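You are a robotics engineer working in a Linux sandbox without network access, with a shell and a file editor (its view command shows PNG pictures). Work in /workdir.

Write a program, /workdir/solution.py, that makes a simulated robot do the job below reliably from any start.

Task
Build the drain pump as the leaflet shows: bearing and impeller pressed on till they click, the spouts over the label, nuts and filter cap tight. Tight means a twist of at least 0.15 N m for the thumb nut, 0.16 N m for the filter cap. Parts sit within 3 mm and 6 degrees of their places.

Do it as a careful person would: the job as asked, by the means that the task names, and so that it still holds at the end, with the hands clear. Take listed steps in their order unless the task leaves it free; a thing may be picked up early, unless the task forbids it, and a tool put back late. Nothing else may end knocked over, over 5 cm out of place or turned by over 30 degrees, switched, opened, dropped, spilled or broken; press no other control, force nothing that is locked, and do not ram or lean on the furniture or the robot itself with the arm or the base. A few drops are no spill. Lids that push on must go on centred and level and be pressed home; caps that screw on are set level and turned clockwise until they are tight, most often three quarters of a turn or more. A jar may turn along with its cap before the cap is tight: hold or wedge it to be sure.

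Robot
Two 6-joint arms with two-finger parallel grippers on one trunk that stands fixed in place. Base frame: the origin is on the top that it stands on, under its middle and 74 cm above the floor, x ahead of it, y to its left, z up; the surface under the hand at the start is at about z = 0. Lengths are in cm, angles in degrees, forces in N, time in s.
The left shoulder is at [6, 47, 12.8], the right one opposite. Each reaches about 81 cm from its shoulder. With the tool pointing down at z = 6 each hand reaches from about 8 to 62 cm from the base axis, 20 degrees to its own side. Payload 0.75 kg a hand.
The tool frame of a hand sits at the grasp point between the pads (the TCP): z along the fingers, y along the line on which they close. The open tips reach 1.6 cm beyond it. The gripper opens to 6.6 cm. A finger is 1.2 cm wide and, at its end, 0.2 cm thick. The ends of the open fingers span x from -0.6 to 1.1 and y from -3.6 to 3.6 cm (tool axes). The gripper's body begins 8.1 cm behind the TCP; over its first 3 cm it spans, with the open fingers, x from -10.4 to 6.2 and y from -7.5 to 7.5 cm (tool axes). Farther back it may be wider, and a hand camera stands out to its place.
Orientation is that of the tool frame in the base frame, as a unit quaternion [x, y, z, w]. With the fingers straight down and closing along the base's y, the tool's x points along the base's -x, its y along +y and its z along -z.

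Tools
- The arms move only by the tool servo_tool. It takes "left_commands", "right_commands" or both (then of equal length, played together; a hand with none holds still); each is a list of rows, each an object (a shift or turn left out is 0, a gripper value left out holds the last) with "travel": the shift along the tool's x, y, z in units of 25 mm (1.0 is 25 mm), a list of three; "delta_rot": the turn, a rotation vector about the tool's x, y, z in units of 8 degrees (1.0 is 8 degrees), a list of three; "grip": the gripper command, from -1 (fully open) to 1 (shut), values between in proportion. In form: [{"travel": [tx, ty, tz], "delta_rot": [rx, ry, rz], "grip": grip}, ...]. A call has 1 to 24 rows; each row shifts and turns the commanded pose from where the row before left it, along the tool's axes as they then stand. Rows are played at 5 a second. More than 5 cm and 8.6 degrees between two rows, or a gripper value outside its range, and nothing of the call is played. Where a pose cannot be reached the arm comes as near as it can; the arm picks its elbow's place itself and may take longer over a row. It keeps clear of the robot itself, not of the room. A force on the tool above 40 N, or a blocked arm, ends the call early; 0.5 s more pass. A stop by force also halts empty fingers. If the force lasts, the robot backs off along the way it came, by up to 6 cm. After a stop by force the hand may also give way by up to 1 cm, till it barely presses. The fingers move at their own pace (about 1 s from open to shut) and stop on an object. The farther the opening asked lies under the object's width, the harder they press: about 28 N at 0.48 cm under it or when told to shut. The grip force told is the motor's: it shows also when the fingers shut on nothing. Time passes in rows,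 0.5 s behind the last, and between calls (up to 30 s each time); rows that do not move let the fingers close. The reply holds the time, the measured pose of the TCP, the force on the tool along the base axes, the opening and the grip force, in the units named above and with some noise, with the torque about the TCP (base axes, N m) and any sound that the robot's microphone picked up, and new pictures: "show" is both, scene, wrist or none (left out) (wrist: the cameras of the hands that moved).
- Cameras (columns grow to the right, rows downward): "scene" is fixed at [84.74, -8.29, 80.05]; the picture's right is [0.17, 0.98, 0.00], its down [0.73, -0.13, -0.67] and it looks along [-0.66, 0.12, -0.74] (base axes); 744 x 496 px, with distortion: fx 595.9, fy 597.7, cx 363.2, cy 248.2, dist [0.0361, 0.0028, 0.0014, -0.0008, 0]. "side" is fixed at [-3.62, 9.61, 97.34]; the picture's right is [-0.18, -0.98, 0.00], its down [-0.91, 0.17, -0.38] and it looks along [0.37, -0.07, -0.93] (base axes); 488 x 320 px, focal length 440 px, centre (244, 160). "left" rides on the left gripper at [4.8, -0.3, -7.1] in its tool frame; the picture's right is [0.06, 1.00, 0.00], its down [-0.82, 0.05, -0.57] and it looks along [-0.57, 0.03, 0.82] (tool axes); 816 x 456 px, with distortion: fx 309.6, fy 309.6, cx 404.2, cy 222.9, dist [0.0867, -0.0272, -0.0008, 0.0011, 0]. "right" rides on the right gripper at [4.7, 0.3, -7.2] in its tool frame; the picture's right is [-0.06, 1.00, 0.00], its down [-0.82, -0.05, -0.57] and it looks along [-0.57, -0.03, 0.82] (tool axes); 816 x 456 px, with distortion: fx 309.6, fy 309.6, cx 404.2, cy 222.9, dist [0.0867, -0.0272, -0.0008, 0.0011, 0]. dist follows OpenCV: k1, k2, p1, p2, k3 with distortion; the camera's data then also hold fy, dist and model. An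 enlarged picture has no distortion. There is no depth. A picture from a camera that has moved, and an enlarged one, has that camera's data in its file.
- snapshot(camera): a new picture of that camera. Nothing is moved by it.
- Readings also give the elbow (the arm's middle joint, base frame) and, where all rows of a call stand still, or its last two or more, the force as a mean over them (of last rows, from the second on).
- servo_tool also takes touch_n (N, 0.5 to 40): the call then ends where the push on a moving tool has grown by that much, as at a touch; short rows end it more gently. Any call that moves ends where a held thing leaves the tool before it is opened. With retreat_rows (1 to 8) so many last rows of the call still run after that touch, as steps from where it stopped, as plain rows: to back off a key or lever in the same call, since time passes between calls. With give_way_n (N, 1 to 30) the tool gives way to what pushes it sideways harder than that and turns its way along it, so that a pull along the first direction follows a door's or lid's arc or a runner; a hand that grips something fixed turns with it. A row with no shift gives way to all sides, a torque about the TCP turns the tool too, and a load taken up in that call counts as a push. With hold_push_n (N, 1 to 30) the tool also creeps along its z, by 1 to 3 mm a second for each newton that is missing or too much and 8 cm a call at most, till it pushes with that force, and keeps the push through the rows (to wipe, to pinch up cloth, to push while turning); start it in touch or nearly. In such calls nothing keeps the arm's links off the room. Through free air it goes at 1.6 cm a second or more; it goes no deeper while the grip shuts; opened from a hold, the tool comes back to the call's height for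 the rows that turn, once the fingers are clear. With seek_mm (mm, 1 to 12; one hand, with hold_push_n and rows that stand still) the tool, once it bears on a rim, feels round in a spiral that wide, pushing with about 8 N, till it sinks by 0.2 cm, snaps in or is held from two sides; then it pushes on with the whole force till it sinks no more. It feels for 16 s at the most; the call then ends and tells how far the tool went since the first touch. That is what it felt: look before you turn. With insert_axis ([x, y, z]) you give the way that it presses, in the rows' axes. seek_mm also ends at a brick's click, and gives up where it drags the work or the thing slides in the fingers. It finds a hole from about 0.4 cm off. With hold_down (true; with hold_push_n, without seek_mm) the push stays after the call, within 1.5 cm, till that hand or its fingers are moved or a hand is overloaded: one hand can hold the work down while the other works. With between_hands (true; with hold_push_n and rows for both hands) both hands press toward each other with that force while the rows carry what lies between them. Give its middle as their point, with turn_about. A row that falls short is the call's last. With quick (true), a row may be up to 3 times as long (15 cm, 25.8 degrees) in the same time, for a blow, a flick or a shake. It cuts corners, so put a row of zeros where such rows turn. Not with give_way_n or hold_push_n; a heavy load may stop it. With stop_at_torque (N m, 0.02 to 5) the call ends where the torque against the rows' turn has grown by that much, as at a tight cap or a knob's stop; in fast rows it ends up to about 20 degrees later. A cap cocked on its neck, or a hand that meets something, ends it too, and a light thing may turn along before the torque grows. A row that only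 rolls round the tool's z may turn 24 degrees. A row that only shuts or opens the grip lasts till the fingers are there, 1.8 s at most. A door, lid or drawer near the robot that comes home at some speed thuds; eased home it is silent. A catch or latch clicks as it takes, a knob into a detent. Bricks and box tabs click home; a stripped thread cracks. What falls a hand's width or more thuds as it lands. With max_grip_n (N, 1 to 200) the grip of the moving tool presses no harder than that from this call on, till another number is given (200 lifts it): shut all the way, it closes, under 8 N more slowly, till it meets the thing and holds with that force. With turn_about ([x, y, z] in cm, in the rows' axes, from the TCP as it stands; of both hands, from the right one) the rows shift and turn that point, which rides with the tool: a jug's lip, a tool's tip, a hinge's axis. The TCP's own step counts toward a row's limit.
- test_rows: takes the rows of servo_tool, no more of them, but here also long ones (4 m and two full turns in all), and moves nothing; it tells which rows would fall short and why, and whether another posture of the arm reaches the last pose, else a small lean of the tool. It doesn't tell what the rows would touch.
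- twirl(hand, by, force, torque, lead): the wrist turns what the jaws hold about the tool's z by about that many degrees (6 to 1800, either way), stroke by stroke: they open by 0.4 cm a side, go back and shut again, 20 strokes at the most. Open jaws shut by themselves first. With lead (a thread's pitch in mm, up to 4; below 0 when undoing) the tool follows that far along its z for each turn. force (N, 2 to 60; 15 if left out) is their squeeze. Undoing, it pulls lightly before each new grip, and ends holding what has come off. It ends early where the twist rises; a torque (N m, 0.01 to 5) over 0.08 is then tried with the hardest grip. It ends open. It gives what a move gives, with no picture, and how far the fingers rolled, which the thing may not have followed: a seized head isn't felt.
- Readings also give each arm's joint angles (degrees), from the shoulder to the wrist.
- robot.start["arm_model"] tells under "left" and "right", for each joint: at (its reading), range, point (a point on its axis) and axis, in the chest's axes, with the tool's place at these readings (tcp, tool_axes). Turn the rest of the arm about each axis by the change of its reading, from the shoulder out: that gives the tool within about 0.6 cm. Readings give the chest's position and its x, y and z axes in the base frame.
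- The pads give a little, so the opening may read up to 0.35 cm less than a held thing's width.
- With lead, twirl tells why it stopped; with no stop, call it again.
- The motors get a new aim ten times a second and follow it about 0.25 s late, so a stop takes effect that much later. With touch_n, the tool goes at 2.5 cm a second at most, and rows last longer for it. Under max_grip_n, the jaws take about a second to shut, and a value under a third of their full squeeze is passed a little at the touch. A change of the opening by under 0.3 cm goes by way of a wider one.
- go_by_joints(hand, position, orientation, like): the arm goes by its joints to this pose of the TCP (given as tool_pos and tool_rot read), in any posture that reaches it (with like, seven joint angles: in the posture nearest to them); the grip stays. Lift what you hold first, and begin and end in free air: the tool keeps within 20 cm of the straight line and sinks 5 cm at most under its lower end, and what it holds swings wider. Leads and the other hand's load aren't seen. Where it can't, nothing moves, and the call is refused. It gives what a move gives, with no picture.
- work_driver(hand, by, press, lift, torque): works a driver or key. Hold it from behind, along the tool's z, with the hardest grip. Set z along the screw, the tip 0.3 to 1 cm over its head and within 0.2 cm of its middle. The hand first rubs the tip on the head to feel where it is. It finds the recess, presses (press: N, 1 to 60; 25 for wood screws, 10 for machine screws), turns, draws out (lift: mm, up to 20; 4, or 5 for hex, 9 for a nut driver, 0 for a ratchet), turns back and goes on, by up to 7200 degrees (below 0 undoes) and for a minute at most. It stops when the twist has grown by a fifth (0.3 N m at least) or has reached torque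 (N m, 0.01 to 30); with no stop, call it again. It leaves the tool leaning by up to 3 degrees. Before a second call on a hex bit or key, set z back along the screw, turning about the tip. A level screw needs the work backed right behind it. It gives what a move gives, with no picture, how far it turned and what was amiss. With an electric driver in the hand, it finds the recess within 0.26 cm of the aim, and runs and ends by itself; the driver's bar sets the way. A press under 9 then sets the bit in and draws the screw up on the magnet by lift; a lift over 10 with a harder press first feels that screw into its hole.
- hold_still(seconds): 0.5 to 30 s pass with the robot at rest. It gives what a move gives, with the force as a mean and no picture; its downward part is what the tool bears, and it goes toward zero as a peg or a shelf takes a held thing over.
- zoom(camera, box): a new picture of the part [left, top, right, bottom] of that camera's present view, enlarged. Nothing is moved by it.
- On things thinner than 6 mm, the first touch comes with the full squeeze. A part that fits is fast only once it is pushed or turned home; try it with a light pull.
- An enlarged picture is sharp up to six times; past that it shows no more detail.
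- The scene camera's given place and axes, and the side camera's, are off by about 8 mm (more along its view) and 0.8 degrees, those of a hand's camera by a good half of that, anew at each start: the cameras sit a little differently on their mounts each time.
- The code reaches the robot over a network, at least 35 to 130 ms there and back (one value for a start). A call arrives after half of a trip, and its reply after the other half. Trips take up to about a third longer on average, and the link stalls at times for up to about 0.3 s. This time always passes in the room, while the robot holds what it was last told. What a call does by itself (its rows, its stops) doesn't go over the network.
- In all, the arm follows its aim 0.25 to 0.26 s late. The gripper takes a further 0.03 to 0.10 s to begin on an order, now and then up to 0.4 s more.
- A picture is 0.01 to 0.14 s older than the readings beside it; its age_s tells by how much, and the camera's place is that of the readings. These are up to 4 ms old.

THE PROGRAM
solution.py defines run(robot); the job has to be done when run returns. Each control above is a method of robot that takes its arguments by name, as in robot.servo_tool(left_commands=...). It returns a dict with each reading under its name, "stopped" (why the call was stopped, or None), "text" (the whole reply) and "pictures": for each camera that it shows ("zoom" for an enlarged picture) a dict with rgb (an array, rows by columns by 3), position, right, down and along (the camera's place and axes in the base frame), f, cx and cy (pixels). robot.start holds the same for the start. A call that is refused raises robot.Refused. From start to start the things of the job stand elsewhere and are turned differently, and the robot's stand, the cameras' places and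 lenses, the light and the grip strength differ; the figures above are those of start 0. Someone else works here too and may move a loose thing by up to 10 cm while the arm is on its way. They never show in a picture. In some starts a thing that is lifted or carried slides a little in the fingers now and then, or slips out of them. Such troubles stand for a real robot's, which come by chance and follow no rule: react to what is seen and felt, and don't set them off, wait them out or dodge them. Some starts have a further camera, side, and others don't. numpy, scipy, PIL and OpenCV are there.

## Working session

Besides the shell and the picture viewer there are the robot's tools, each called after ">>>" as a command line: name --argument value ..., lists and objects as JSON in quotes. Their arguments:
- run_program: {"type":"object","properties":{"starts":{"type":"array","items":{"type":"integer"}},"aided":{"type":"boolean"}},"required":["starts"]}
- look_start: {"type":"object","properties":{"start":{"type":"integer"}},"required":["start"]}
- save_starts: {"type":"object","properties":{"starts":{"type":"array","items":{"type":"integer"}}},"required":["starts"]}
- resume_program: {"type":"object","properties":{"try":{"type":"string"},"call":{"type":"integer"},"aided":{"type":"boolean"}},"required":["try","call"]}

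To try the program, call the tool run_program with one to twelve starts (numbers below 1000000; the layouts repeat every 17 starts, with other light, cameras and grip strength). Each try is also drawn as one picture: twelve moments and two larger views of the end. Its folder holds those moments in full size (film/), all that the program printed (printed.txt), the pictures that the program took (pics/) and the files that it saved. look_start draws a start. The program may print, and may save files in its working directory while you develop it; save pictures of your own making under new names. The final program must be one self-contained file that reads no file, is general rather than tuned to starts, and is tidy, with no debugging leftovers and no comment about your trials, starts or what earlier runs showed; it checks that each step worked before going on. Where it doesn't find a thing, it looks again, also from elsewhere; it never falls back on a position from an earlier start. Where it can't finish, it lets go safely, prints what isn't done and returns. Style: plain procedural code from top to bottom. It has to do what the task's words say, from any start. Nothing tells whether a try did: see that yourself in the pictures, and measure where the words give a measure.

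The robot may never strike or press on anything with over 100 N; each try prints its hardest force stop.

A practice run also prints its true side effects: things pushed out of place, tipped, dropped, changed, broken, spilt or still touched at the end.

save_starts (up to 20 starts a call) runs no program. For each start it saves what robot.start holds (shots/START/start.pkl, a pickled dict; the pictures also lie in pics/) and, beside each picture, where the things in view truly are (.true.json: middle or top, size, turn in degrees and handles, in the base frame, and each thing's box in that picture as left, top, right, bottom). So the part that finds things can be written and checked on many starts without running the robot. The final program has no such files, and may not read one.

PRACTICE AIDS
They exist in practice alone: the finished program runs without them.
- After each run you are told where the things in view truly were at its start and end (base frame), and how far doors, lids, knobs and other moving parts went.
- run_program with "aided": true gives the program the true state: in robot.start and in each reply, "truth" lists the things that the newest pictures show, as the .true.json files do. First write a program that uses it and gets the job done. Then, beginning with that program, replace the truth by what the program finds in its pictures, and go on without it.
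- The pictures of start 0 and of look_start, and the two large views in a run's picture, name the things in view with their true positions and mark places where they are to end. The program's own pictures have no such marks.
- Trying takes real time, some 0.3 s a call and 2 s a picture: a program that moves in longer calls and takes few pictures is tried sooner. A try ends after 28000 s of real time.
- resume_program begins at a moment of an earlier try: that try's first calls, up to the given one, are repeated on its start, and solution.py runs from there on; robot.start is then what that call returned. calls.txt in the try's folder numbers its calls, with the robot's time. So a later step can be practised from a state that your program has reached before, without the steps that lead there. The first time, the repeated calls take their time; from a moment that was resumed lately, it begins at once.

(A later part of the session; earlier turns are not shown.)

```bash
cd /workdir && cat src/a_head.py src/b_geom.py src/c_models.py src/d_fit.py
```

```text
"""Builds the drain pump: rotor, bearing, impeller, seal ring, housing, thumb nuts, filter and cap.

Every part is located by fitting a 3-D model of its edges to the pictures. Lengths are in cm, angles in degrees;
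a pose is a 4 x 4 matrix.
"""
from functools import partial

import cv2
import numpy as np
from scipy.ndimage import gaussian_filter1d
from scipy.spatial import ConvexHull
from scipy.spatial.transform import Rotation

UP = np.array([0.0, 0.0, 1.0])


# ---------------------------------------------------------------- poses

def shift(x=0.0, y=0.0, z=0.0):
    pose = np.eye(4)
    pose[:3, 3] = x, y, z
    return pose


def turn(axis, degrees):
    i, j = {'x': (1, 2), 'y': (2, 0), 'z': (0, 1)}[axis]
    pose = np.eye(4)
    pose[i, i] = pose[j, j] = np.cos(np.radians(degrees))
    pose[j, i] = np.sin(np.radians(degrees))
    pose[i, j] = -pose[j, i]
    return pose


def unit(vector):
    return np.asarray(vector, float) / (np.linalg.norm(vector, axis=-1, keepdims=True) + 1e-12)


def inverse(pose):
    result = np.eye(4)
    result[:3, :3] = pose[:3, :3].T
    result[:3, 3] = -pose[:3, :3].T @ pose[:3, 3]
    return result


def apply(pose, points):
    return np.asarray(points, float) @ pose[:3, :3].T + pose[:3, 3]


def nudged(pose, step):
    """The pose shifted by step[:3] and turned about its own origin by the rotation vector step[3:] (radians)."""
    result = pose.copy()
    result[:3, :3] = Rotation.from_rotvec(step[3:]).as_matrix() @ pose[:3, :3]
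    result[:3, 3] += step[:3]
    return result


def step_between(start, end):
    return np.r_[end[:3, 3] - start[:3, 3], Rotation.from_matrix(end[:3, :3] @ start[:3, :3].T).as_rotvec()]


def cross_matrix(v):
    return np.array([[0, -v[2], v[1]], [v[2], 0, -v[0]], [-v[1], v[0], 0.0]])


def wrapped(angle, period=360.0):
    return (angle + period / 2) % period - period / 2


def angle_between(a, b):
    return np.degrees(np.arctan2(np.linalg.norm(np.cross(a, b)), np.dot(a, b)))


def heading(vector):
    return np.degrees(np.arctan2(vector[1], vector[0]))


def tilt(pose):
    return angle_between(pose[:3, 2], UP)


def swung(pose, old, new):
    """The pose turned about its origin by the least rotation that takes the direction old to new."""
    return nudged(pose, np.r_[0, 0, 0, unit(np.cross(old, new)) * np.radians(angle_between(old, new))])


def spread(across, height, lean, spin):
    """Covariance of a pose from its standard deviations in cm and degrees."""
    return np.diag(np.r_[across, across, height, np.radians([lean, lean, spin])] ** 2)


# ---------------------------------------------------------------- solids and their visible edges

def lathe(profile, place=np.eye(4), smooth=()):
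    """A turned solid; the profile runs through (radius, height) with the material on its left."""
    return {'profile': np.array(profile, float), 'place': place, 'smooth': smooth}


def block(corners, place=np.eye(4), drawn=True):
    """The convex solid spanned by the corners, with its planes and its sharp edges."""
    points = apply(place, corners)
    hull = ConvexHull(points)
    edges = []
    for face, neighbours in enumerate(hull.neighbors):
        for other in neighbours:
            if drawn and other > face and hull.equations[face, :3] @ hull.equations[other, :3] < 0.85:
                edges.append(sorted(set(hull.simplices[face]) & set(hull.simplices[other])))
    return {'planes': np.unique(hull.equations.round(6), axis=0), 'edges': [points[edge] for edge in sorted(edges)],
            'corners': points}


def box(xs, ys, zs, place=np.eye(4), drawn=True):
    return block([(x, y, z) for x in xs for y in ys for z in zs], place, drawn)


def fractions(length, spacing, least=1):
    count = max(least, int(round(length / spacing)))
    return (np.arange(count) + 0.5) / count


def make_model(solids, spacing):
    """Collects the solids and samples points and tangents along their sharp edges."""
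    points, tangents = [np.zeros((0, 3))], [np.zeros((0, 3))]
    for solid in solids:
        for a, b in solid.get('edges', ()):
            along = fractions(np.linalg.norm(b - a), spacing)[:, None]
            points.append(a + along * (b - a))
            tangents.append(np.tile(unit(b - a), (len(along), 1)))
        for index, (radius, height) in enumerate(solid.get('profile', ())):
            closing = index > 0 and np.allclose(solid['profile'][0], (radius, height))
            if radius > 0 and index not in solid['smooth'] and not closing:
                angle = 2 * np.pi * fractions(2 * np.pi * radius, spacing, 12)
                cos, sin, zero = np.cos(angle), np.sin(angle), np.zeros(len(angle))
                points.append(apply(solid['place'], np.c_[radius * cos, radius * sin, zero + height]))
                tangents.append(np.c_[-sin, cos, zero] @ solid['place'][:3, :3].T)
    return {'solids': solids, 'spacing': spacing, 'points': np.vstack(points), 'tangents': np.vstack(tangents)}


def hides(model, eye, points):
    """Which of the points (in the model's frame) the model hides from the eye."""
    hidden = np.zeros(len(points), bool)
    reach = np.linalg.norm(eye - points, axis=1, keepdims=True)
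    rays = (eye - points) / reach
    with np.errstate(divide='ignore', invalid='ignore'):
        for solid in model['solids']:
            if 'planes' in solid:
                normals, offsets = solid['planes'][:, :3], solid['planes'][:, 3]
                rate = rays @ normals.T + 1e-12
                crossing = -(points @ normals.T + offsets + 0.004) / rate
                enter = np.where(rate < 0, crossing, 0).max(axis=1, initial=0)
                hidden |= enter < np.minimum(np.where(rate > 0, crossing, np.inf).min(axis=1), reach[:, 0])
            if 'profile' not in solid:
                continue
            p, d = apply(inverse(solid['place']), points), rays @ solid['place'][:3, :3]
            (r0, z0), (dr, dz) = solid['profile'][:-1].T, np.diff(solid['profile'], axis=0).T
            flat = np.abs(dz) < 1e-6
            slope = dr / np.where(flat, 1, dz)
            radius, growth = r0 + slope * (p[:, 2:] - z0), slope * d[:, 2:]
            a = d[:, :1] ** 2 + d[:, 1:2] ** 2 - growth ** 2
            b = p[:, :1] * d[:, :1] + p[:, 1:2] * d[:, 1:2] - radius * growth
            root = np.sqrt(b * b - a * (p[:, :1] ** 2 + p[:, 1:2] ** 2 - radius ** 2))
            for sign in (-1, 1):
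                t = np.where(flat, (z0 - p[:, 2:]) / d[:, 2:], (-b + sign * root) / a)
                r = np.hypot(p[:, :1] + t * d[:, :1], p[:, 1:2] + t * d[:, 1:2])
                along = np.where(flat, (r - r0) / dr, (p[:, 2:] + t * d[:, 2:] - z0) / dz)
                hidden |= ((t > 0.02) & (t < reach) & (along >= 0) & (along <= 1)).any(axis=1)
    return hidden


def outlines(model, eye):
    """Points and tangents where the turned surfaces curve out of sight."""
    points, tangents = [np.zeros((0, 3))], [np.zeros((0, 3))]
    for solid in model['solids']:
        if 'profile' not in solid:
            continue
        x, y, z = apply(inverse(solid['place']), eye)
        for (r0, z0), (r1, z1) in zip(solid['profile'][:-1], solid['profile'][1:]):
            if z1 - z0 < 0.15 or max(r0, r1) == 0:
                continue
            cosine = (r0 + (r1 - r0) / (z1 - z0) * (z - z0)) / max(np.hypot(x, y), 1e-6)
            for sign in (-1, 1) if abs(cosine) < 0.95 else ():
                angle = np.arctan2(y, x) + sign * np.arccos(cosine)
                a, b = apply(solid['place'], [(r * np.cos(angle), r * np.sin(angle), h) for r, h in ((r0, z0), (r1, z1))])
                along = fractions(z1 - z0, model['spacing'])[:, None]
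                points.append(a + along * (b - a))
                tangents.append(np.tile(unit(b - a), (len(along), 1)))
    return np.vstack(points), np.vstack(tangents)


def visible_edges(model, pose, view, screens=(), margin=3):
    """The model's edge points and tangents (its own frame) that the view shows past the screening (model, pose) pairs."""
    eye = apply(inverse(pose), view['pose'][:3, 3])
    points, tangents = (np.vstack(pair) for pair in zip((model['points'], model['tangents']), outlines(model, eye)))
    keep = np.abs((unit(eye - points) * tangents).sum(axis=1)) < 0.97
    if margin is not None:
        keep &= in_view(view, apply(pose, points), margin)
    points, tangents = points[keep], tangents[keep]
    for screen, place in [(model, pose), *screens]:
        keep = ~hides(screen, apply(inverse(place), view['pose'][:3, 3]), apply(inverse(place) @ pose, points))
        points, tangents = points[keep], tangents[keep]
    return points, tangents


# ---------------------------------------------------------------- the parts of the kit

POST_CIRCLE = 5.6
POSTS = [turn('z', angle) @ shift(y=POST_CIRCLE) for angle in (0, 120, 240)]


def motor_solids():
    """The origin lies under the bore; the label faces -y."""
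    corners = [(5.8, 6.2), (-5.8, 6.2), (-5.8, -4.0), (5.8, -4.0)]
    plate = [(x + 0.78 * np.cos(a), y + 0.78 * np.sin(a), z) for k, (x, y) in enumerate(corners)
             for a in np.radians(90 * k + np.arange(0, 91, 22.5)) for z in (0.03, 0.28)]
    solids = [block(plate),
              lathe([(0, 4.0), (3.7, 4.0), (3.7, 4.59), (2.7, 4.59), (2.7, 5.28), (2.58, 5.4), (2.39, 5.4), (2.39, 4.59),
                     (1.065, 4.59), (1.065, 0.4), (0, 0.4)], smooth=(9,)),
              box((-2.2, 2.2), (-2, 2), (0.3, 3.9), drawn=False),
              box((-3.1, 3.1), (-4.0, -1.2), (0.3, 3.4), drawn=False),
              box((-2.44, 2.44), (-4.78, -4.03), (0.3, 2.84))]
    for post in POSTS:
        solids.append(lathe([(0.59, 0.3), (0.59, 7.63), (0.293, 7.63), (0.293, 9.2), (0.193, 9.3), (0, 9.3)], post, (3,)))
        solids.append(box((-0.385, 0.385), (-2.0, -0.4), (4.02, 4.585), post))
    return solids


def housing_solids(place):
    """The spouts face -y."""
    solids = [lathe([(0, 0.06), (3.5, 0.06), (3.5, 3.33), (3.3, 3.5), (2.5, 3.5), (2.5, 7.59), (1.98, 7.59), (1.98, 3.5),
                     (1.25, 3.5), (1.25, 0.5), (0, 0.5)], place, (3, 7, 9))]
    for post in (place @ post for post in POSTS):
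        solids.append(lathe([(0.354, 3.1), (1.005, 3.1), (1.005, 3.47), (0.354, 3.47), (0.354, 3.1)], post))
        solids.append(box((-0.79, 0.79), (-2.5, -0.6), (3.105, 3.465), post))
        solids.append(box((-0.76, 0.76), (-2.5, -0.6), (3.05, 3.52), post, drawn=False))
    for height, radius, end in ((5.1, 1.4, 6.2), (1.8, 1.0, 6.77)):
        solids.append(lathe([(radius, 2.2), (radius, end - 0.62), (radius + 0.12, end - 0.6), (radius, end),
                             (radius - 0.21, end), (radius - 0.21, 2.2)], place @ shift(z=height) @ turn('x', 90),
                            (0, 1, 5)))
    return solids


MODELS = {
    'motor': make_model(motor_solids(), 0.25),
    'rotor': make_model([lathe([(0, 0.03), (0.945, 0.03), (0.945, 3.55), (0.298, 3.56), (0.298, 6.12), (0.208, 6.2),
                                (0, 6.2)], smooth=(4,))], 0.1),
    'bearing': make_model([lathe([(0.33, 0), (1.0, 0), (1.0, 0.36), (1.395, 0.36), (1.395, 1.12), (1.315, 1.2),
                                  (0.33, 1.2), (0.33, 0)])], 0.08),
    'impeller': make_model([lathe([(0, 1.2), (0.33, 0.03), (1.7, 0.03), (1.7, 0.285), (0.6, 0.285), (0.6, 1.57), (0, 1.57)])]
                           + [box((0.4, 1.695), (-0.113, 0.113), (0.285, 1.51), turn('z', a)) for a in (0, 90, 180, 270)], 0.1),
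    'ring': make_model([lathe([(2.755, 0.07), (3.1, 0.07), (3.1, 0.43), (2.755, 0.43), (2.755, 0.07)])], 0.2),
    'housing': make_model(housing_solids(shift()), 0.2),
    'nut': make_model([lathe([(0.33, 0), (0.7, 0), (0.7, 0.4), (1.1, 0.4), (1.1, 1.52), (1.02, 1.6), (0.33, 1.6),
                              (0.33, 0)])], 0.07),
    'filter': make_model([lathe([(0, 0), (1.7, 0), (1.905, 0.21), (0, 0.21)]), lathe([(1.75, 3.5), (1.75, 0.2)], smooth=(0, 1)),
                          {'edges': [apply(turn('z', angle), [(1.885, y, 0.35), (1.885, y, 3.5)])
                                     for angle in range(0, 360, 30) for y in (-0.145, 0.145)]},
                          lathe([(0, 3.5), (1.905, 3.5), (1.905, 3.76), (1.85, 3.81), (0, 3.81)], smooth=(3,)),
                          box((-1.075, 1.075), (-0.233, 0.233), (3.81, 5.18))], 0.14),
    'cap': make_model([lathe([(0, 2.4), (2.58, 0.05), (2.895, 0.05), (2.895, 2.68), (2.775, 2.8), (0, 2.8)]),
                       box((-2.115, 2.115), (-0.385, 0.385), (2.8, 3.88))], 0.15),
    'collar': make_model([lathe([(0.99, 0), (1.405, 0), (1.405, 0.7), (0.99, 0.7), (0.99, 0)])], 0.1),
    'pump': make_model(motor_solids() + housing_solids(shift(z=4.56)), 0.25),
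}
SYMMETRY = {'motor': 360, 'rotor': 0, 'bearing': 0, 'impeller': 90, 'ring': 0, 'housing': 360, 'nut': 0, 'filter': 180,
            'cap': 180, 'collar': 0, 'pump': 360}
# The ranges of log(red / green) and log(blue / green); parts that aren't listed are grey.
GREY = ((-0.5, 0.25), (-0.4, 0.3))
COLOURS = {'bearing': ((-0.15, 0.7), (-3.0, -0.5)), 'impeller': ((-2.5, -0.4), (-1.5, -0.1)), 'ring': ((0.15, 2.2), (-0.8, 0.2)),
           'filter': ((-1.8, -0.25), (0.2, 1.2)), 'collar': ((0.0, 0.45), (-0.85, -0.18))}
TIP = np.array([0.3, 0.0, 1.6])


def finger_corners(gap, side, length):
    """A finger's near and far, inner and outer corners at a length behind its tip, in the tool frame."""
    return [(x, side * (gap / 2 + y), TIP[2] - length) for x in (TIP[0] + 0.515 + 0.19 * length, TIP[0] - 0.515 - 0.355 * length)
            for y in (0.097 * length, 0.08 + 0.47 * length)]


def finger_outline(gap):
    """The finger edges that stand out against the board in the hand's own camera."""
    edges = []
    for side in (-1, 1):
        tip, back = np.array(finger_corners(gap, side, 0)), np.array(finger_corners(gap, side, 3))
        edges += [(tip[0], tip[2]), (tip[1], back[1]), (tip[2], back[2])]
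    return make_model([{'edges': edges}], 0.1)


def finger_screen(gap):
    """What the fingers hide from the hand's own camera."""
    solids = []
    for side in (-1, 1):
        solids.append(block(finger_corners(gap - 0.08, side, -0.06) + finger_corners(gap, side, 7.5), shift(x=0.03), False))
        solids.append(block([(x, side * (gap / 2 + y), z) for x, z in ((1.5, -2.0), (2.6, -3.6), (2.6, -7.5), (-2, -7.5))
                             for y in (0.5, 5)], drawn=False))
    return make_model(solids, 1)


# ---------------------------------------------------------------- fitting models to pictures

def camera_pose(picture):
    pose = shift(*picture['position'])
    pose[:3, :3] = Rotation.from_matrix(np.c_[picture['right'], picture['down'], picture['along']]).as_matrix()
    return pose


def make_lens(picture):
    """A camera's data."""
    return {'pose': camera_pose(picture), 'f': float(picture['f']), 'centre': np.array([picture['cx'], picture['cy']]) - 0.5,
            'size': np.array(np.shape(picture['rgb'])[1::-1]),
            'bulge': np.zeros(5) if picture.get('dist') is None else np.asarray(picture['dist'], float)}


def make_view(picture):
    """An undistorted picture with its camera's data and the level of its grain."""
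    image, lens = np.asarray(picture['rgb'], np.float32), make_lens(picture)
    if lens['bulge'].any():
        matrix = np.array([[lens['f'], 0, lens['centre'][0]], [0, lens['f'], lens['centre'][1]], [0, 0, 1]])
        image = cv2.undistort(image, matrix, lens['bulge'])
    soft = cv2.GaussianBlur(image, (0, 0), 1.0)
    grain = np.percentile(np.linalg.norm(soft[:, 2:] - soft[:, :-2], axis=2)[::3, ::3], 50) / 2
    return lens | {'image': image, 'grain': max(grain, 0.3), 'fields': {}, 'screens': []}


def project(view, points):
    local = apply(inverse(view['pose']), points)
    return view['centre'] + view['f'] * local[..., :2] / np.maximum(local[..., 2:], 0.1)


def in_view(view, points, margin=0):
    pixels = project(view, points)
    return ((pixels >= margin) & (pixels <= view['size'] - 1 - margin)).all(axis=-1)


def sight_line(view, pixel):
    return view['pose'][:3, :3] @ unit(np.r_[(np.asarray(pixel) - view['centre']) / view['f'], 1])


def edge_pixels(view, pose, points, tangents):
    """Pixels and unit normals of edge points."""
    pixels = project(view, apply(pose, points))
    along = unit(project(view, apply(pose, points + 0.01 * tangents)) - pixels)
    return pixels, np.c_[-along[:, 1], along[:, 0]]


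def sample(image, pixels):
    pixels = pixels.astype(np.float32)
    return cv2.remap(image, pixels[..., 0], pixels[..., 1], cv2.INTER_LINEAR, borderMode=cv2.BORDER_REPLICATE)


def edges_across(view, pixels, normals, reach):
    """Offsets along the normals and weights of the clearest edges within reach of each pixel."""
    offsets = np.arange(-reach - 3, reach + 4)
    line = pixels[:, None] + offsets[None, :, None] * normals[:, None]
    side = np.c_[normals[:, 1], -normals[:, 0]][:, None]
    strips = [sample(view['image'], line + k * side) for k in (-3, -1.5, 0, 1.5, 3)]
    across = np.linalg.norm(gaussian_filter1d(sum(strips) / 5, 1.0, axis=1, order=1), axis=2)
    along = np.linalg.norm(gaussian_filter1d((strips[3] + strips[4] - strips[0] - strips[1]) / 9, 1.0, axis=1), axis=2)
    left, mid, right = across[:, 2:-4], across[:, 3:-3], across[:, 4:-2]
    clear = np.maximum(mid - 1.5 * along[:, 3:-3] - 0.6 * view['grain'], 0) * ((mid > left) & (mid >= right))
    best = np.argsort(-clear, axis=1)[:, :5]
    left, mid, right, clear = (np.take_along_axis(v, best, axis=1) for v in (left, mid, right, clear))
    places = best - reach + np.clip(0.5 * (left - right) / np.minimum(left - 2 * mid + right, -1e-6), -0.5, 0.5)
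    return places, clear / (clear + 1.2 * view['grain'])


def edge_jacobian(view, pose, points, normals):
    """How far each edge point moves along its normal (pixels) for a step of the pose."""
    world = apply(pose, points)
    local = apply(inverse(view['pose']), world)
    slope = np.c_[normals, -(normals * local[:, :2]).sum(axis=1) / local[:, 2]] * view['f'] / local[:, 2:]
    slope = slope @ view['pose'][:3, :3].T
    return np.c_[slope, np.cross(world - pose[:3, 3], slope)]


def refine(model, pose, prior, covariance, view, screens=(), reaches=(12, 6, 3)):
    """Pulls the model's edges onto those of the picture; gives the pose, its information matrix and the share matched."""
    stiffness = np.linalg.inv(covariance)
    fit = {'pose': pose, 'information': np.zeros((6, 6)), 'score': 0.0, 'count': 0}
    for reach in reaches:
        points, tangents = visible_edges(model, pose, view, [*view['screens'], *screens])
        if len(points) < 12:
            return fit
        pixels, normals = edge_pixels(view, pose, points, tangents)
        places, weights = edges_across(view, pixels, normals, reach)
        jacobian = edge_jacobian(view, pose, points, normals)
        away, step = step_between(prior, pose), np.zeros(6)
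        for sigma in np.geomspace(reach / 2.2, max(reach / 8, 0.7), 12):
            misses = places - (jacobian @ step)[:, None]
            pull = weights * np.exp(-0.5 * (misses / sigma) ** 2)
            total = pull.sum(axis=1)
            trust = total / (total + 0.15) * min(1.0, 60 / len(points)) / sigma ** 2
            information = jacobian.T @ (jacobian * trust[:, None])
            wanted = (pull * places).sum(axis=1) / (total + 1e-9)
            step = np.linalg.solve(information + stiffness, jacobian.T @ (trust * wanted) - stiffness @ away)
        pose = nudged(pose, step)
        matched = (weights * np.exp(-0.5 * ((places - (jacobian @ step)[:, None]) / 1.2) ** 2)).max(axis=1)
        fit = {'pose': pose, 'information': information, 'score': matched.mean(), 'count': len(points)}
    return fit


def edge_field(view, scale):
    """Edge directions (as doubled angles) of the reduced picture, each with a strength between 0 and 1."""
    if scale not in view['fields']:
        image = cv2.resize(view['image'], None, fx=1 / scale, fy=1 / scale, interpolation=cv2.INTER_AREA)
        image = cv2.GaussianBlur(image, (0, 0), 0.8)
        gx, gy = (cv2.Scharr(image, cv2.CV_32F, *order) / 32 for order in ((1, 0), (0, 1)))
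        power = (gx * gx + gy * gy).sum(axis=2)
        floor = (2.2 * view['grain'] / scale ** 0.5) ** 2 + (0.025 * image.mean(axis=2)) ** 2
        weight = 1 / (power + floor + 0.5 * cv2.GaussianBlur(power, (0, 0), 2.5))
        view['fields'][scale] = np.dstack([(gx * gx - gy * gy).sum(axis=2) * weight,
                                           2 * (gx * gy).sum(axis=2) * weight]).astype(np.float32)
    return view['fields'][scale]


def direction_maps(view, scale):
    """For each of twelve directions, how well the edge at each pixel of the reduced picture agrees with it."""
    if ('maps', scale) not in view['fields']:
        field = edge_field(view, scale)
        strength = np.linalg.norm(field, axis=2)
        maps = []
        for angle in np.arange(12) * np.pi / 6:
            agreement = np.maximum(field @ np.float32([np.cos(angle), np.sin(angle)]), 0) / (strength + 1e-6)
            maps.append(cv2.GaussianBlur(strength * (agreement ** 4 - 0.15), (0, 0), 0.7))
        view['fields']['maps', scale] = np.stack(maps)
    return view['fields']['maps', scale]


def slide_scores(view, pixels, normals, scale, low, high):
    """How well the edge points match when slid by each offset from low to high (pixels of the reduced picture)."""
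    maps = direction_maps(view, scale)
    cells = np.round((pixels + 0.5) / scale - 0.5).astype(int)
    bins = np.round(np.arctan2(normals[:, 1], normals[:, 0]) * 12 / np.pi).astype(int) % 12
    entries = np.unique(np.c_[cells, bins], axis=0)
    entries = entries[np.linspace(0, len(entries) - 1, min(len(entries), 300)).astype(int)]
    scores = np.zeros((high[1] - low[1] + 1, high[0] - low[0] + 1), np.float32)
    for x, y, direction in entries:
        x0, y0 = max(x + low[0], 0), max(y + low[1], 0)
        patch = maps[direction, y0:max(y + high[1] + 1, 0), x0:max(x + high[0] + 1, 0)]
        scores[y0 - y - low[1]:, x0 - x - low[0]:][:patch.shape[0], :patch.shape[1]] += patch
    return scores / max(len(entries), 1)


def peaks(scores, count, apart):
    """The best local maxima as (value, (column, row))."""
    rows, columns = np.nonzero(scores >= cv2.dilate(scores, np.ones((2 * apart + 1,) * 2, np.uint8)))
    order = np.argsort(-scores[rows, columns])[:count]
    return [(float(scores[rows[k], columns[k]]), np.array([columns[k], rows[k]])) for k in order]


def middle_of(model):
    return (model['points'].min(axis=0) + model['points'].max(axis=0)) * (0, 0, 0.5)


def matches(model, guesses, covariance, view, slack, screens=(), keep=4, likely=None):
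    """Fits of the model from the guessed poses that match best when slid across the picture by up to slack (cm).

    In a wide search, likely tells which poses are worth a fit, and only a few are tried at any one place.
    """
    eye, middle = view['pose'][:3, 3], middle_of(model)
    per_cm = view['f'] / np.linalg.norm(apply(guesses[0], middle) - eye)
    scale = int(np.clip(round(per_cm * np.ptp(model['points'], axis=0)[:2].mean() ** 0.5 / (32 if slack < 4 else 20)), 1, 8))
    reach = int(np.ceil(slack * per_cm / scale))
    found = []
    for guess in guesses:
        screening = [*view['screens'], *screens] if slack < 1 else screens if slack < 4 else ()
        points, tangents = visible_edges(model, guess, view, screening, -reach * scale // 2)
        if len(points) < 12:
            continue
        scores = slide_scores(view, *edge_pixels(view, guess, points, tangents), scale, (-reach, -reach), (reach, reach))
        found += [(value, guess, (cell - reach) * scale) for value, cell in peaks(scores, 3, 3) if not likely or value > 0.08]
    poses, examined = [], []
    for value, guess, offset in sorted(found, key=lambda entry: -entry[0]):
        centre = apply(guess, middle)
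        pixel = project(view, centre) + offset
        if likely and sum(np.linalg.norm(pixel - other) < per_cm for other in examined) >= 4:
            continue
        sideways = cross_matrix(sight_line(view, pixel))
        gain = covariance[:3, :3] @ sideways.T @ np.linalg.pinv(sideways @ covariance[:3, :3] @ sideways.T, 1e-6)
        pose = shift(*gain @ sideways @ (eye - centre)) @ guess
        examined.append(pixel)
        poses += [pose] if not likely or likely(pose) else []
        if len(poses) == keep or len(examined) == 6 * keep:
            break
    fits = [refine(model, pose, pose, covariance, view, screens, (2 * scale + 4, scale + 4, 4, 3)) for pose in poses]
    return sorted(fits, key=lambda fit: -fit['score'] * fit['count'] / (fit['count'] + 30))


def search(model, guesses, covariance, view, slack, screens=(), keep=4):
    """The best fit of the model from the guessed poses."""
    nothing = {'pose': guesses[0], 'information': np.zeros((6, 6)), 'score': 0.0, 'count': 0}
    return (matches(model, guesses, covariance, view, slack, screens, keep) + [nothing])[0]


def has_colour(kind, pose, view):
    """Whether the picture has a part's colour inside its outline."""
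    eye, pixels = view['pose'][:3, 3], project(view, apply(pose, MODELS[kind]['points']))
    grid = np.stack(np.meshgrid(*np.linspace(pixels.min(axis=0), pixels.max(axis=0), 24).T), axis=2)
    far = apply(view['pose'], 200 * np.dstack([(grid - view['centre']) / view['f'], np.ones((24, 24))]).reshape(-1, 3))
    inside = hides(MODELS[kind], apply(inverse(pose), eye), apply(inverse(pose), far)) & in_view(view, far)
    for screen, place in view['screens']:
        inside &= ~hides(screen, apply(inverse(place), eye), apply(inverse(place), far))
    if not inside.any():
        return False
    red, green, blue = np.log(np.median(sample(view['image'], grid).reshape(-1, 3)[inside], axis=0) + 4)
    return all(low < value < high for value, (low, high) in zip((red - green, blue - green), COLOURS.get(kind, GREY)))
```

```bash
cd /workdir && cat src/e_arm.py src/f_see.py
```

```text
# ---------------------------------------------------------------- the arms

UPPER_ARM, ELBOW_KINK, FOREARM, HAND_LENGTH = 30.585, 11.227, 30.0, 19.97
JOINT_LOW = np.array([-170, -98, 29, -85, 12, -166])
JOINT_HIGH = np.array([170, 66, 172, 85, 122, 166])
STICKING = np.array([0.3, 0.55, 0.33, 0.12, 0.05, 0.25])
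DOWN = np.diag([-1.0, 1.0, -1.0, 1.0])


def call(job, tool, **arguments):
    """Calls a tool of the robot and keeps its readings and the sounds heard."""
    reply = getattr(job['robot'], tool)(**arguments)
    job['readings'].update({key: value for key, value in reply.items() if key != 'pictures'})
    job['heard'] += [word.strip(',;') for line in reply['text'].splitlines() if line.startswith('heard') for word in line.split()]
    return reply


def reading(arm, name):
    return arm['job']['readings'][f"{arm['name']}_{name}"]


def read_pose(arm):
    pose = shift(*reading(arm, 'tool_pos'))
    pose[:3, :3] = Rotation.from_quat(reading(arm, 'tool_rot')).as_matrix()
    return pose


def make_arm(job, name):
    """An arm's state; 'errors' holds its six joint offsets and the six errors of its camera's mount."""
    start = job['robot'].start
    picture = start['pictures'].get(name) or call(job, 'snapshot', camera=name)['pictures'][name]
    links = start['arm_model'][name]
    arm = {'job': job, 'name': name, 'sense': np.sign(links['axis'][0][2]), 'errors': np.zeros(12), 'lag': np.zeros(6),
           'shoulder': np.add(start['chest position'], links['point'][1]), 'held': None, 'hold': None,
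           'lens': make_lens(picture)}
    arm['mount'] = inverse(read_pose(arm)) @ camera_pose(picture)
    return arm


def chain(arm, joints):
    """The tool's pose at these joint angles, and a point on and the direction of each joint's axis."""
    sense = arm['sense']
    links = [('z', sense, 0, 0), ('y', 1, ELBOW_KINK, UPPER_ARM), ('y', 1, -ELBOW_KINK, FOREARM),
             ('z', sense, 0, 0), ('y', 1, 0, 0), ('z', sense, 0, HAND_LENGTH)]
    pose, axes = shift(*arm['shoulder']), []
    for (axis, sign, zero, length), angle in zip(links, joints):
        axes.append((pose[:3, 3], sign * pose[:3, 'xyz'.index(axis)]))
        pose = pose @ turn(axis, sign * angle + zero) @ shift(z=length)
    return pose, axes


def solve_joints(arm, pose):
    """The joint angles for a pose; beyond its reach the arm is left straight."""
    wrist = pose[:3, 3] - HAND_LENGTH * pose[:3, 2] - arm['shoulder']
    bend = np.arccos(np.clip((wrist @ wrist - UPPER_ARM ** 2 - FOREARM ** 2) / (2 * UPPER_ARM * FOREARM), -1, 1))
    lean = (np.arctan2(np.hypot(*wrist[:2]), wrist[2])
            - np.arctan2(FOREARM * np.sin(bend), UPPER_ARM + FOREARM * np.cos(bend)))
    rest = (turn('z', heading(wrist)) @ turn('y', np.degrees(lean + bend)))[:3, :3].T @ pose[:3, :3]
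    return np.array([arm['sense'] * heading(wrist), np.degrees(lean) - ELBOW_KINK, np.degrees(bend) + ELBOW_KINK,
                     arm['sense'] * heading(rest[:, 2]), np.degrees(np.arccos(np.clip(rest[2, 2], -1, 1))),
                     arm['sense'] * heading([-rest[2, 0], rest[2, 1]])])


def joints_of(arm):
    """The true joint angles: the readings with the calibrated offsets."""
    return solve_joints(arm, read_pose(arm)) + arm['errors'][:6]


def tool_pose(arm):
    return chain(arm, joints_of(arm))[0]


def reaches(arm, pose):
    true = solve_joints(arm, pose)
    read = true - arm['errors'][:6]
    return bool(true[2] >= JOINT_LOW[2] and np.all(read >= JOINT_LOW) and np.all(read <= JOINT_HIGH))


def grip_for(gap):
    return float(np.clip(1 - gap / 3.3, -1, 1))


def servo(arm, rows, **options):
    return call(arm['job'], 'servo_tool', **{arm['name'] + '_commands': rows}, **options)


def play(arm, aims, gap=None, rest=0, **options):
    """Plays the steps between successive joint aims as rows; gives the last reply."""
    poses = [chain(arm, aim - arm['errors'][:6])[0] for aim in aims]
    rows = []
    for before, after in zip(poses, poses[1:]):
        step = step_between(np.eye(4), inverse(before) @ after)
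        pieces = int(max(np.linalg.norm(step[:3]) / 4.9, np.degrees(np.linalg.norm(step[3:])) / 8.5)) + 1
        rows += [{'travel': (step[:3] / pieces / 2.5).tolist(), 'delta_rot': (np.degrees(step[3:]) / pieces / 8).tolist()}
                 for _ in range(pieces)]
    rows += [{} for _ in range(rest)]
    if gap is not None:
        rows[0]['grip'] = grip_for(gap)
    for first in range(0, len(rows), 24):
        reply = servo(arm, rows[first:first + 24], **options)
        if reply['stopped']:
            break
    return reply


def drive(arm, path, pressing=False, **options):
    """Moves through the joint angles, aiming past each by what the joint's friction holds back."""
    last, lag = joints_of(arm), arm['lag']
    aims = [last + lag]
    for joints in path:
        lag = np.clip(lag + 12 * (joints - last), -STICKING, STICKING)
        aims.append(joints + lag)
        last = joints
    reply = play(arm, aims, **options)
    arm['lag'] = 0 * lag if reply['stopped'] else aims[-1] - joints_of(arm) if pressing else lag
    return reply


def path_through(arm, poses, pace, joints):
    """Joint angles along straight lines through the poses, at most pace (cm) apart and slowing toward each."""
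    path = []
    for pose in poses:
        start, goal = chain(arm, joints)[0], solve_joints(arm, pose)
        swing = max(np.abs(goal - joints).max(), np.degrees(np.linalg.norm(step_between(start, pose)[3:])))
        count = int(np.ceil(max(np.linalg.norm(pose[:3, 3] - start[:3, 3]) / pace, swing / 7.5, 1)))
        for share in np.r_[np.arange(1, count), count - 0.3, count] / count:
            between = chain(arm, joints + share * (goal - joints))[0]
            between[:3, 3] = start[:3, 3] + share * (pose[:3, 3] - start[:3, 3])
            straight, rounded = solve_joints(arm, between), joints + share * (goal - joints)
            path.append(straight if reaches(arm, between) and np.abs(straight - rounded).max() < 40 else rounded)
        joints = goal
    return path


def move(arm, *poses, pace=3.0, **options):
    return drive(arm, path_through(arm, poses, pace, joints_of(arm)), **options)


def settle(arm, pose, within=0.3, tries=3):
    """Repeats a move in free air until the soft joints have come near enough."""
    for _ in range(tries):
        miss = step_between(tool_pose(arm), pose)
        if np.linalg.norm(miss[:3]) < within and np.degrees(np.linalg.norm(miss[3:])) < 3 * within:
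            return
        drive(arm, [solve_joints(arm, pose)], rest=1)


def lowered(arm, joints, point, height):
    """The joint angles after the shoulder alone has brought a point of the tool to a height."""
    joints = joints.copy()
    for _ in range(3):
        pose, axes = chain(arm, joints)
        place = apply(pose, point)
        joints[1] += np.degrees((height - place[2]) / np.cross(axes[1][1], place - axes[1][0])[2])
    return joints


def trim(arm, point, target, within, tries=4):
    """Turns waist and elbow, the finest joints, until lowering the shoulder would land a point of the tool on the target."""
    for attempt in range(tries + 1):
        joints = joints_of(arm)
        landings = [apply(chain(arm, lowered(arm, joints + change, point, target[2]))[0], point)[:2]
                    for change in (np.zeros(6), np.eye(6)[0], np.eye(6)[2])]
        miss = target[:2] - landings[0]
        if np.linalg.norm(miss) < within * (1 + attempt / 6) or attempt == tries:
            return np.linalg.norm(miss)
        slopes = np.c_[landings[1] - landings[0], landings[2] - landings[0]]
        change = np.linalg.solve(slopes, miss)
        change[np.abs(change) * np.linalg.norm(slopes, axis=0) < 0.6 * within] = 0
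        joints[[0, 2]] += np.clip(0.85 * change, -2, 2)
        drive(arm, [joints], rest=1)


def slacken(arm):
    """Aims the joints at where they stand, so that the hand doesn't creep on when it is shaken."""
    play(arm, [joints_of(arm) + arm['lag'], joints_of(arm)])
    arm['lag'] = np.zeros(6)


def set_gap(arm, gap):
    """Opens or shuts the fingers; gives the opening that they came to."""
    servo(arm, [{'grip': grip_for(gap)}])
    return reading(arm, 'finger_gap')


# ---------------------------------------------------------------- measuring parts and calibrating the arms on them

BOARD_TOP = 0.9
BOARD_EDGE = 21.0
ARM_ERRORS = np.r_[1.5, 0.7, 0.7, 3.5, 2.5, 3.0, [0.5] * 3, np.radians([0.45] * 3)]


def eye_of(arm, read_joints):
    """The camera's true pose, and the twist (point, turn, shift) that each of the arm's errors gives it."""
    tool, axes = chain(arm, read_joints + arm['errors'][:6])
    eye = tool @ nudged(arm['mount'], arm['errors'][6:])
    twists = [(point, np.radians(axis), np.zeros(3)) for point, axis in axes]
    twists += [(eye[:3, 3], np.zeros(3), axis) for axis in tool[:3, :3].T]
    twists += [(eye[:3, 3], axis, np.zeros(3)) for axis in tool[:3, :3].T]
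    return tool, eye, np.array(twists)


def error_slopes(twists, place):
    """How a thing seen at this place moves with each of the arm's errors."""
    return np.c_[np.cross(twists[:, 1], place - twists[:, 0]) + twists[:, 2], twists[:, 1]].T


def move_mark(part, pose, doubt):
    """Starts a new landmark for a part that has been found, or may have moved, within doubt (cm) of a pose."""
    level = part['kind'] != 'ring' and pose[0, 3] > BOARD_EDGE and tilt(pose) < 8 and pose[2, 3] < BOARD_TOP + 2
    part['mark'], part['seat'] = {'kind': part['kind'], 'pose': pose, 'doubt': doubt, 'level': level, 'column': None}, None


def suspect(part, pose, doubt=0.5):
    """Takes a part to be near a pose until a close look has made sure of it."""
    move_mark(part, pose, doubt)
    part['checked'] = False


def lose(part, place):
    """Forgets where a part is, but for a place at which to begin the search."""
    part['mark'], part['seat'], part['job']['hint'] = None, None, place[:2]


def carrier(part):
    """The motor for a part that is seated on it, or else the part itself."""
    return part if part['seat'] is None else part['job']['motor']


def located(part):
    return carrier(part)['mark'] is not None


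def pose_of(part):
    return part['mark']['pose'] if part['seat'] is None else pose_of(part['job']['motor']) @ part['seat']


def points_of(part):
    return apply(pose_of(part), part['model']['points'][::3])


def distance(a, b):
    """The distance of two poses along the board."""
    return np.linalg.norm(a[:2, 3] - b[:2, 3])


def adjust(job):
    """Finds the arms' errors and the landmarks' poses that agree best with all sightings."""
    arms, marks = job['arms'], job['marks']
    size = 24 + 6 * len(marks)
    for round_ in range(5):
        normal, pull = np.zeros((size, size)), np.zeros(size)
        terms = [(np.arange(12) + 12 * k, np.eye(12), arm['errors'], np.diag(ARM_ERRORS ** -2.0), np.inf)
                 for k, arm in enumerate(arms)]
        for mark in marks:
            pose, columns = mark['pose'], np.arange(6) + mark['column']
            terms.append((columns, np.eye(6), np.zeros(6), np.linalg.inv(spread(30, 30, 60, 60)), np.inf))
            if mark['level']:
                miss = np.r_[pose[2, 3] - BOARD_TOP, np.cross(UP, pose[:3, 2])[:2]]
                terms.append((columns[2:5], np.eye(3), miss, np.diag([300.0, 1e5, 1e5]), 4.0 if round_ else 400.0))
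        for arm, joints, mark, seen, information in job['sightings']:
            tool, eye, twists = eye_of(arm, joints)
            slopes, axes = error_slopes(twists, (eye @ seen)[:3, 3]), np.kron(np.eye(2), eye[:3, :3])
            columns = np.arange(12) + 12 * (arm is arms[1])
            if mark is None:
                columns, slopes, miss = columns[6:], slopes[:, 6:], step_between(tool, eye @ seen)
            else:
                columns, slopes = np.r_[columns, np.arange(6) + mark['column']], np.c_[slopes, -np.eye(6)]
                miss = step_between(mark['pose'], eye @ seen)
            terms.append((columns, slopes, miss, axes @ information @ axes.T, 12.0 if round_ else 1000.0))
        for columns, slopes, miss, information, tolerance in terms:
            weighted = slopes.T @ information / (1 + miss @ information @ miss / tolerance)
            normal[np.ix_(columns, columns)] += weighted @ slopes
            pull[columns] -= weighted @ miss
        step = np.linalg.solve(normal, pull)
        for k, arm in enumerate(arms):
            arm['errors'] = arm['errors'] + step[12 * k:12 * k + 12]
        for mark in marks:
            mark['pose'] = nudged(mark['pose'], step[mark['column']:mark['column'] + 6])
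    job['covariance'] = np.linalg.inv(normal)


def note_sighting(arm, view, mark, fit):
    """Adds a fit of a landmark (or, with no mark, of the arm's own fingers) to the sightings."""
    job = arm['job']
    if mark is not None and mark['column'] is None:
        mark['column'], mark['pose'] = 24 + 6 * len(job['marks']), fit['pose']
        job['marks'].append(mark)
    ray = fit['pose'][:3, 3] - view['pose'][:3, 3]
    large = mark is None or SYMMETRY[mark['kind']] == 360
    noise = spread(0.03, 0.03, 0.25, 0.2) if large else spread(0.04, 0.04, 1, 1)
    noise[:3, :3] += (0.006 if large else 0.015) ** 2 * np.outer(ray, ray)
    information = np.linalg.inv(np.linalg.inv(fit['information'] + 1e-3 * np.eye(6)) + noise)
    axes = np.kron(np.eye(2), view['pose'][:3, :3])
    job['sightings'].append((arm, view['joints'], mark, inverse(view['pose']) @ fit['pose'], axes.T @ information @ axes))
    adjust(job)


def doubt_about(arm, mark):
    """Covariance of where the arm's camera will find a landmark."""
    job = arm['job']
    slopes = error_slopes(eye_of(arm, joints_of(arm) - arm['errors'][:6])[2], mark['pose'][:3, 3])
    columns = np.arange(12) + 12 * (arm is job['arms'][1])
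    own = spread(0.15, 0.15, 0.7, 0.7)
    if mark['column'] is None:
        own = spread(mark['doubt'], 0.15 if mark['level'] else 0.5, 0.7 if mark['level'] else 8, 5)
    else:
        columns, slopes = np.r_[columns, np.arange(6) + mark['column']], np.c_[slopes, -np.eye(6)]
    return own + slopes @ job['covariance'][np.ix_(columns, columns)] @ slopes.T


def hand_view(arm, picture):
    """A picture of the hand's camera, with the calibrated pose of the camera and the fingers as a screen."""
    view = make_view(picture)
    view['joints'] = solve_joints(arm, view['pose'] @ inverse(arm['mount']))
    view['tool'], view['pose'], _ = eye_of(arm, view['joints'])
    view['screens'] = [(finger_screen(reading(arm, 'finger_gap')), view['tool'])]
    return view


def zoom_on(job, camera, lens, points, margin):
    """An enlarged picture of the points with a margin (cm) round them."""
    plain = (np.clip(project(lens, points), 0, lens['size']) - lens['centre']) / lens['f']
    squares = (plain ** 2).sum(axis=1, keepdims=True)
    pixels = lens['centre'] + lens['f'] * plain * (1 + lens['bulge'][0] * squares + lens['bulge'][1] * squares ** 2)
    border = margin * lens['f'] / np.linalg.norm(points.mean(axis=0) - lens['pose'][:3, 3])
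    low, high = np.maximum(pixels.min(axis=0) - border, 0), np.minimum(pixels.max(axis=0) + border, lens['size'])
    half = lens['size'] * np.clip(((high - low) / lens['size']).max(), 1 / 5, 0.9) / 2
    middle = np.clip((low + high) / 2, half, lens['size'] - half)
    frame = [int(round(value)) for value in (*(middle - half), *(middle + half))]
    return call(job, 'zoom', camera=camera, box=frame)['pictures']['zoom']


def hand_lens(arm, tool):
    """The hand camera's data with the tool at a pose."""
    return arm['lens'] | {'pose': tool @ nudged(arm['mount'], arm['errors'][6:])}


def close_up(arm, points, margin):
    return hand_view(arm, zoom_on(arm['job'], arm['name'], hand_lens(arm, tool_pose(arm)), points, margin))


def calibrate_fingers(arm):
    """Finds the camera's place on the hand from where it shows the fingers."""
    for gap in (2.4, 5.5):
        model = finger_outline(set_gap(arm, gap))
        view = close_up(arm, apply(tool_pose(arm), [TIP + (0, 3.6, 0), TIP - (0, 3.6, 0)]), 1.8)
        view['screens'] = []
        fit = search(model, [view['tool'] @ shift(z=z) for z in (0, -0.6, 0.6)], spread(0.6, 0.6, 0.6, 0.6), view, 1.6)
        trace('fingers', view, [(model, fit['pose'])], fit)  # DEV
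        if fit['score'] > 0.6:
            note_sighting(arm, view, None, fit)


def resting_parts(job):
    return [part for part in job['parts'] if located(part) and all(arm['held'] is not carrier(part) for arm in job['arms'])]


def screens_near(job, part):
    """The models and poses of the other things that may hide some of a part."""
    screens = [(arm['held']['model'], tool_pose(arm) @ arm['hold']) for arm in job['arms'] if arm['held']]
    return screens + [(other['model'], pose_of(other)) for other in resting_parts(job)
                      if other is not part and distance(pose_of(other), pose_of(part)) < 14]


def flipped(model, pose):
    return pose @ shift(*2 * middle_of(model)) @ turn('x', 180)


def nearest_twin(kind, pose, reference):
    """Of the poses in which a part looks the same, the one turned least from the reference."""
    if kind == 'ring' and tilt(pose) > 90:
        pose = flipped(MODELS[kind], pose)
    angle = heading(pose[:3, :3].T @ reference[:3, 0])
    return pose @ turn('z', angle - (wrapped(angle, SYMMETRY[kind]) if SYMMETRY[kind] else 0))


def leaning(model, pose, angle):
    """A pose of a model, and the same leant about its middle in six directions."""
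    middle = shift(*middle_of(model))
    return [pose] + [pose @ middle @ turn('z', way) @ turn('y', angle) @ turn('z', -way) @ inverse(middle)
                     for way in range(0, 360, 60)]


def look(arm, part, least=0.42):
    """Measures a part from where the hand stands; tells whether it was found near where it was expected."""
    kind, mark, model = part['kind'], part['mark'], part['model']
    covariance, screens = doubt_about(arm, mark), screens_near(arm['job'], part)
    slack = float(np.clip(2.8 * np.sqrt(np.linalg.eigvalsh(covariance[:3, :3])[-1]), 0.6, 8))
    unsure = np.degrees(np.sqrt(covariance[3, 3] + covariance[4, 4])) > 3
    spins = [0]
    if mark['column'] is None and SYMMETRY[kind] and mark['doubt'] > 0.3:
        widest = 5 * int(np.ceil(3 * mark['doubt']))
        spins = range(-widest, widest + 1, 5) if SYMMETRY[kind] == 360 else range(0, SYMMETRY[kind], 6)
    guesses = [mark['pose'] @ turn('z', spin) for spin in spins] + (leaning(model, mark['pose'], 7) if unsure else [])
    view = close_up(arm, points_of(part), 0.7 * slack + 0.3)
    fits = [fit for fit in matches(model, guesses, covariance, view, slack, screens)
            if slack < 2.5 or has_colour(kind, fit['pose'], view)]
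    if fits and (slack > 2.5 or unsure or not part['checked']):
        trace('rough ' + kind, view, [(model, fits[0]['pose'])], fits[0], mark['pose'])  # DEV
        view = close_up(arm, apply(fits[0]['pose'], model['points']), 0.8)
        rivals = [fits[0]['pose']] + [flipped(model, fits[0]['pose'])] * (not part['checked'] and SYMMETRY[kind] < 360)
        fits = [search(model, leaning(model, pose, 4)[:7 if unsure else 1], covariance, view, 0.8, screens) for pose in rivals]
        log('   rivals', *[float(fit['score']) for fit in fits])  # DEV
        fits.sort(key=lambda fit: -fit['score'])
    trace(kind, view, [(model, fit['pose']) for fit in fits[:1]], *((fits[0], mark['pose']) if fits else ()))  # DEV
    if not fits or fits[0]['score'] < least or fits[0]['count'] < 60:
        return False
    fit = fits[0] | {'pose': nearest_twin(kind, fits[0]['pose'], mark['pose'])}
    if mark['column'] is None or distance(fit['pose'], mark['pose']) > slack:
        move_mark(part, fit['pose'], 0.3)
    note_sighting(arm, view, part['mark'], fit)
    return True


def look_afresh(arm, part, doubts=(0.3, 2.0)):
    """Measures a part that may have shifted, ever more widely; a part that isn't there counts as lost."""
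    for doubt in doubts:
        move_mark(part, pose_of(part), doubt)
        if look(arm, part):
            return True
    lose(part, pose_of(part)[:3, 3])
    return False


def look_at_held(arm):
    """Measures how the part sits in the fingers; tells whether it was found there."""
    model = arm['held']['model']
    view = close_up(arm, apply(tool_pose(arm) @ arm['hold'], model['points']), 0.7)
    for slack, angles in ((0.5, (0, -5, 5)), (0.95, range(-24, 25, 6))):
        guesses = [view['tool'] @ shift(*TIP) @ turn('y', angle) @ shift(*-TIP) @ arm['hold'] for angle in angles]
        fit = search(model, guesses, spread(0.3, 0.3, 4, 4), view, slack)
        trace('held ' + arm['held']['kind'], view, [(model, fit['pose'])], fit, view['tool'] @ arm['hold'])  # DEV
        if fit['score'] > 0.4 and fit['count'] > 40:
            arm['hold'] = inverse(view['tool']) @ fit['pose']
            return True
    return False


def look_at_fitted(arm, part, doubt=0.08):
    """Measures a part on the pump near its seat; gives its pose in the seat's frame, or None."""
    kind, model = part['kind'], part['model']
    expected, screens = pose_of(part), screens_near(arm['job'], part)
    view = close_up(arm, apply(expected, model['points']), 1.6)
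    spins = range(0, SYMMETRY[kind], 15) if 0 < SYMMETRY[kind] < 360 else [0]
    near = [expected @ shift(z=rise) @ turn('z', spin) for rise in (0, 0.6, 1.4) for spin in spins]
    far = [pose for rise in (0.3, 1.6, 4) for spin in spins
           for pose in leaning(model, expected @ shift(z=rise) @ turn('z', spin), 8)]
    for guesses, covariance, slack in ((near, spread(doubt, 0.6, 2, 6), 0.7), (far, spread(0.3, 0.8, 6, 6), 0.95)):
        fit = search(model, guesses, covariance, view, slack, screens)
        trace('fitted ' + kind, view, [(model, fit['pose'])], fit, expected)  # DEV
        if fit['score'] > (0.4 if fit['count'] > 200 else 0.45) and fit['count'] > 25:
            return inverse(expected) @ fit['pose']
    return None
```

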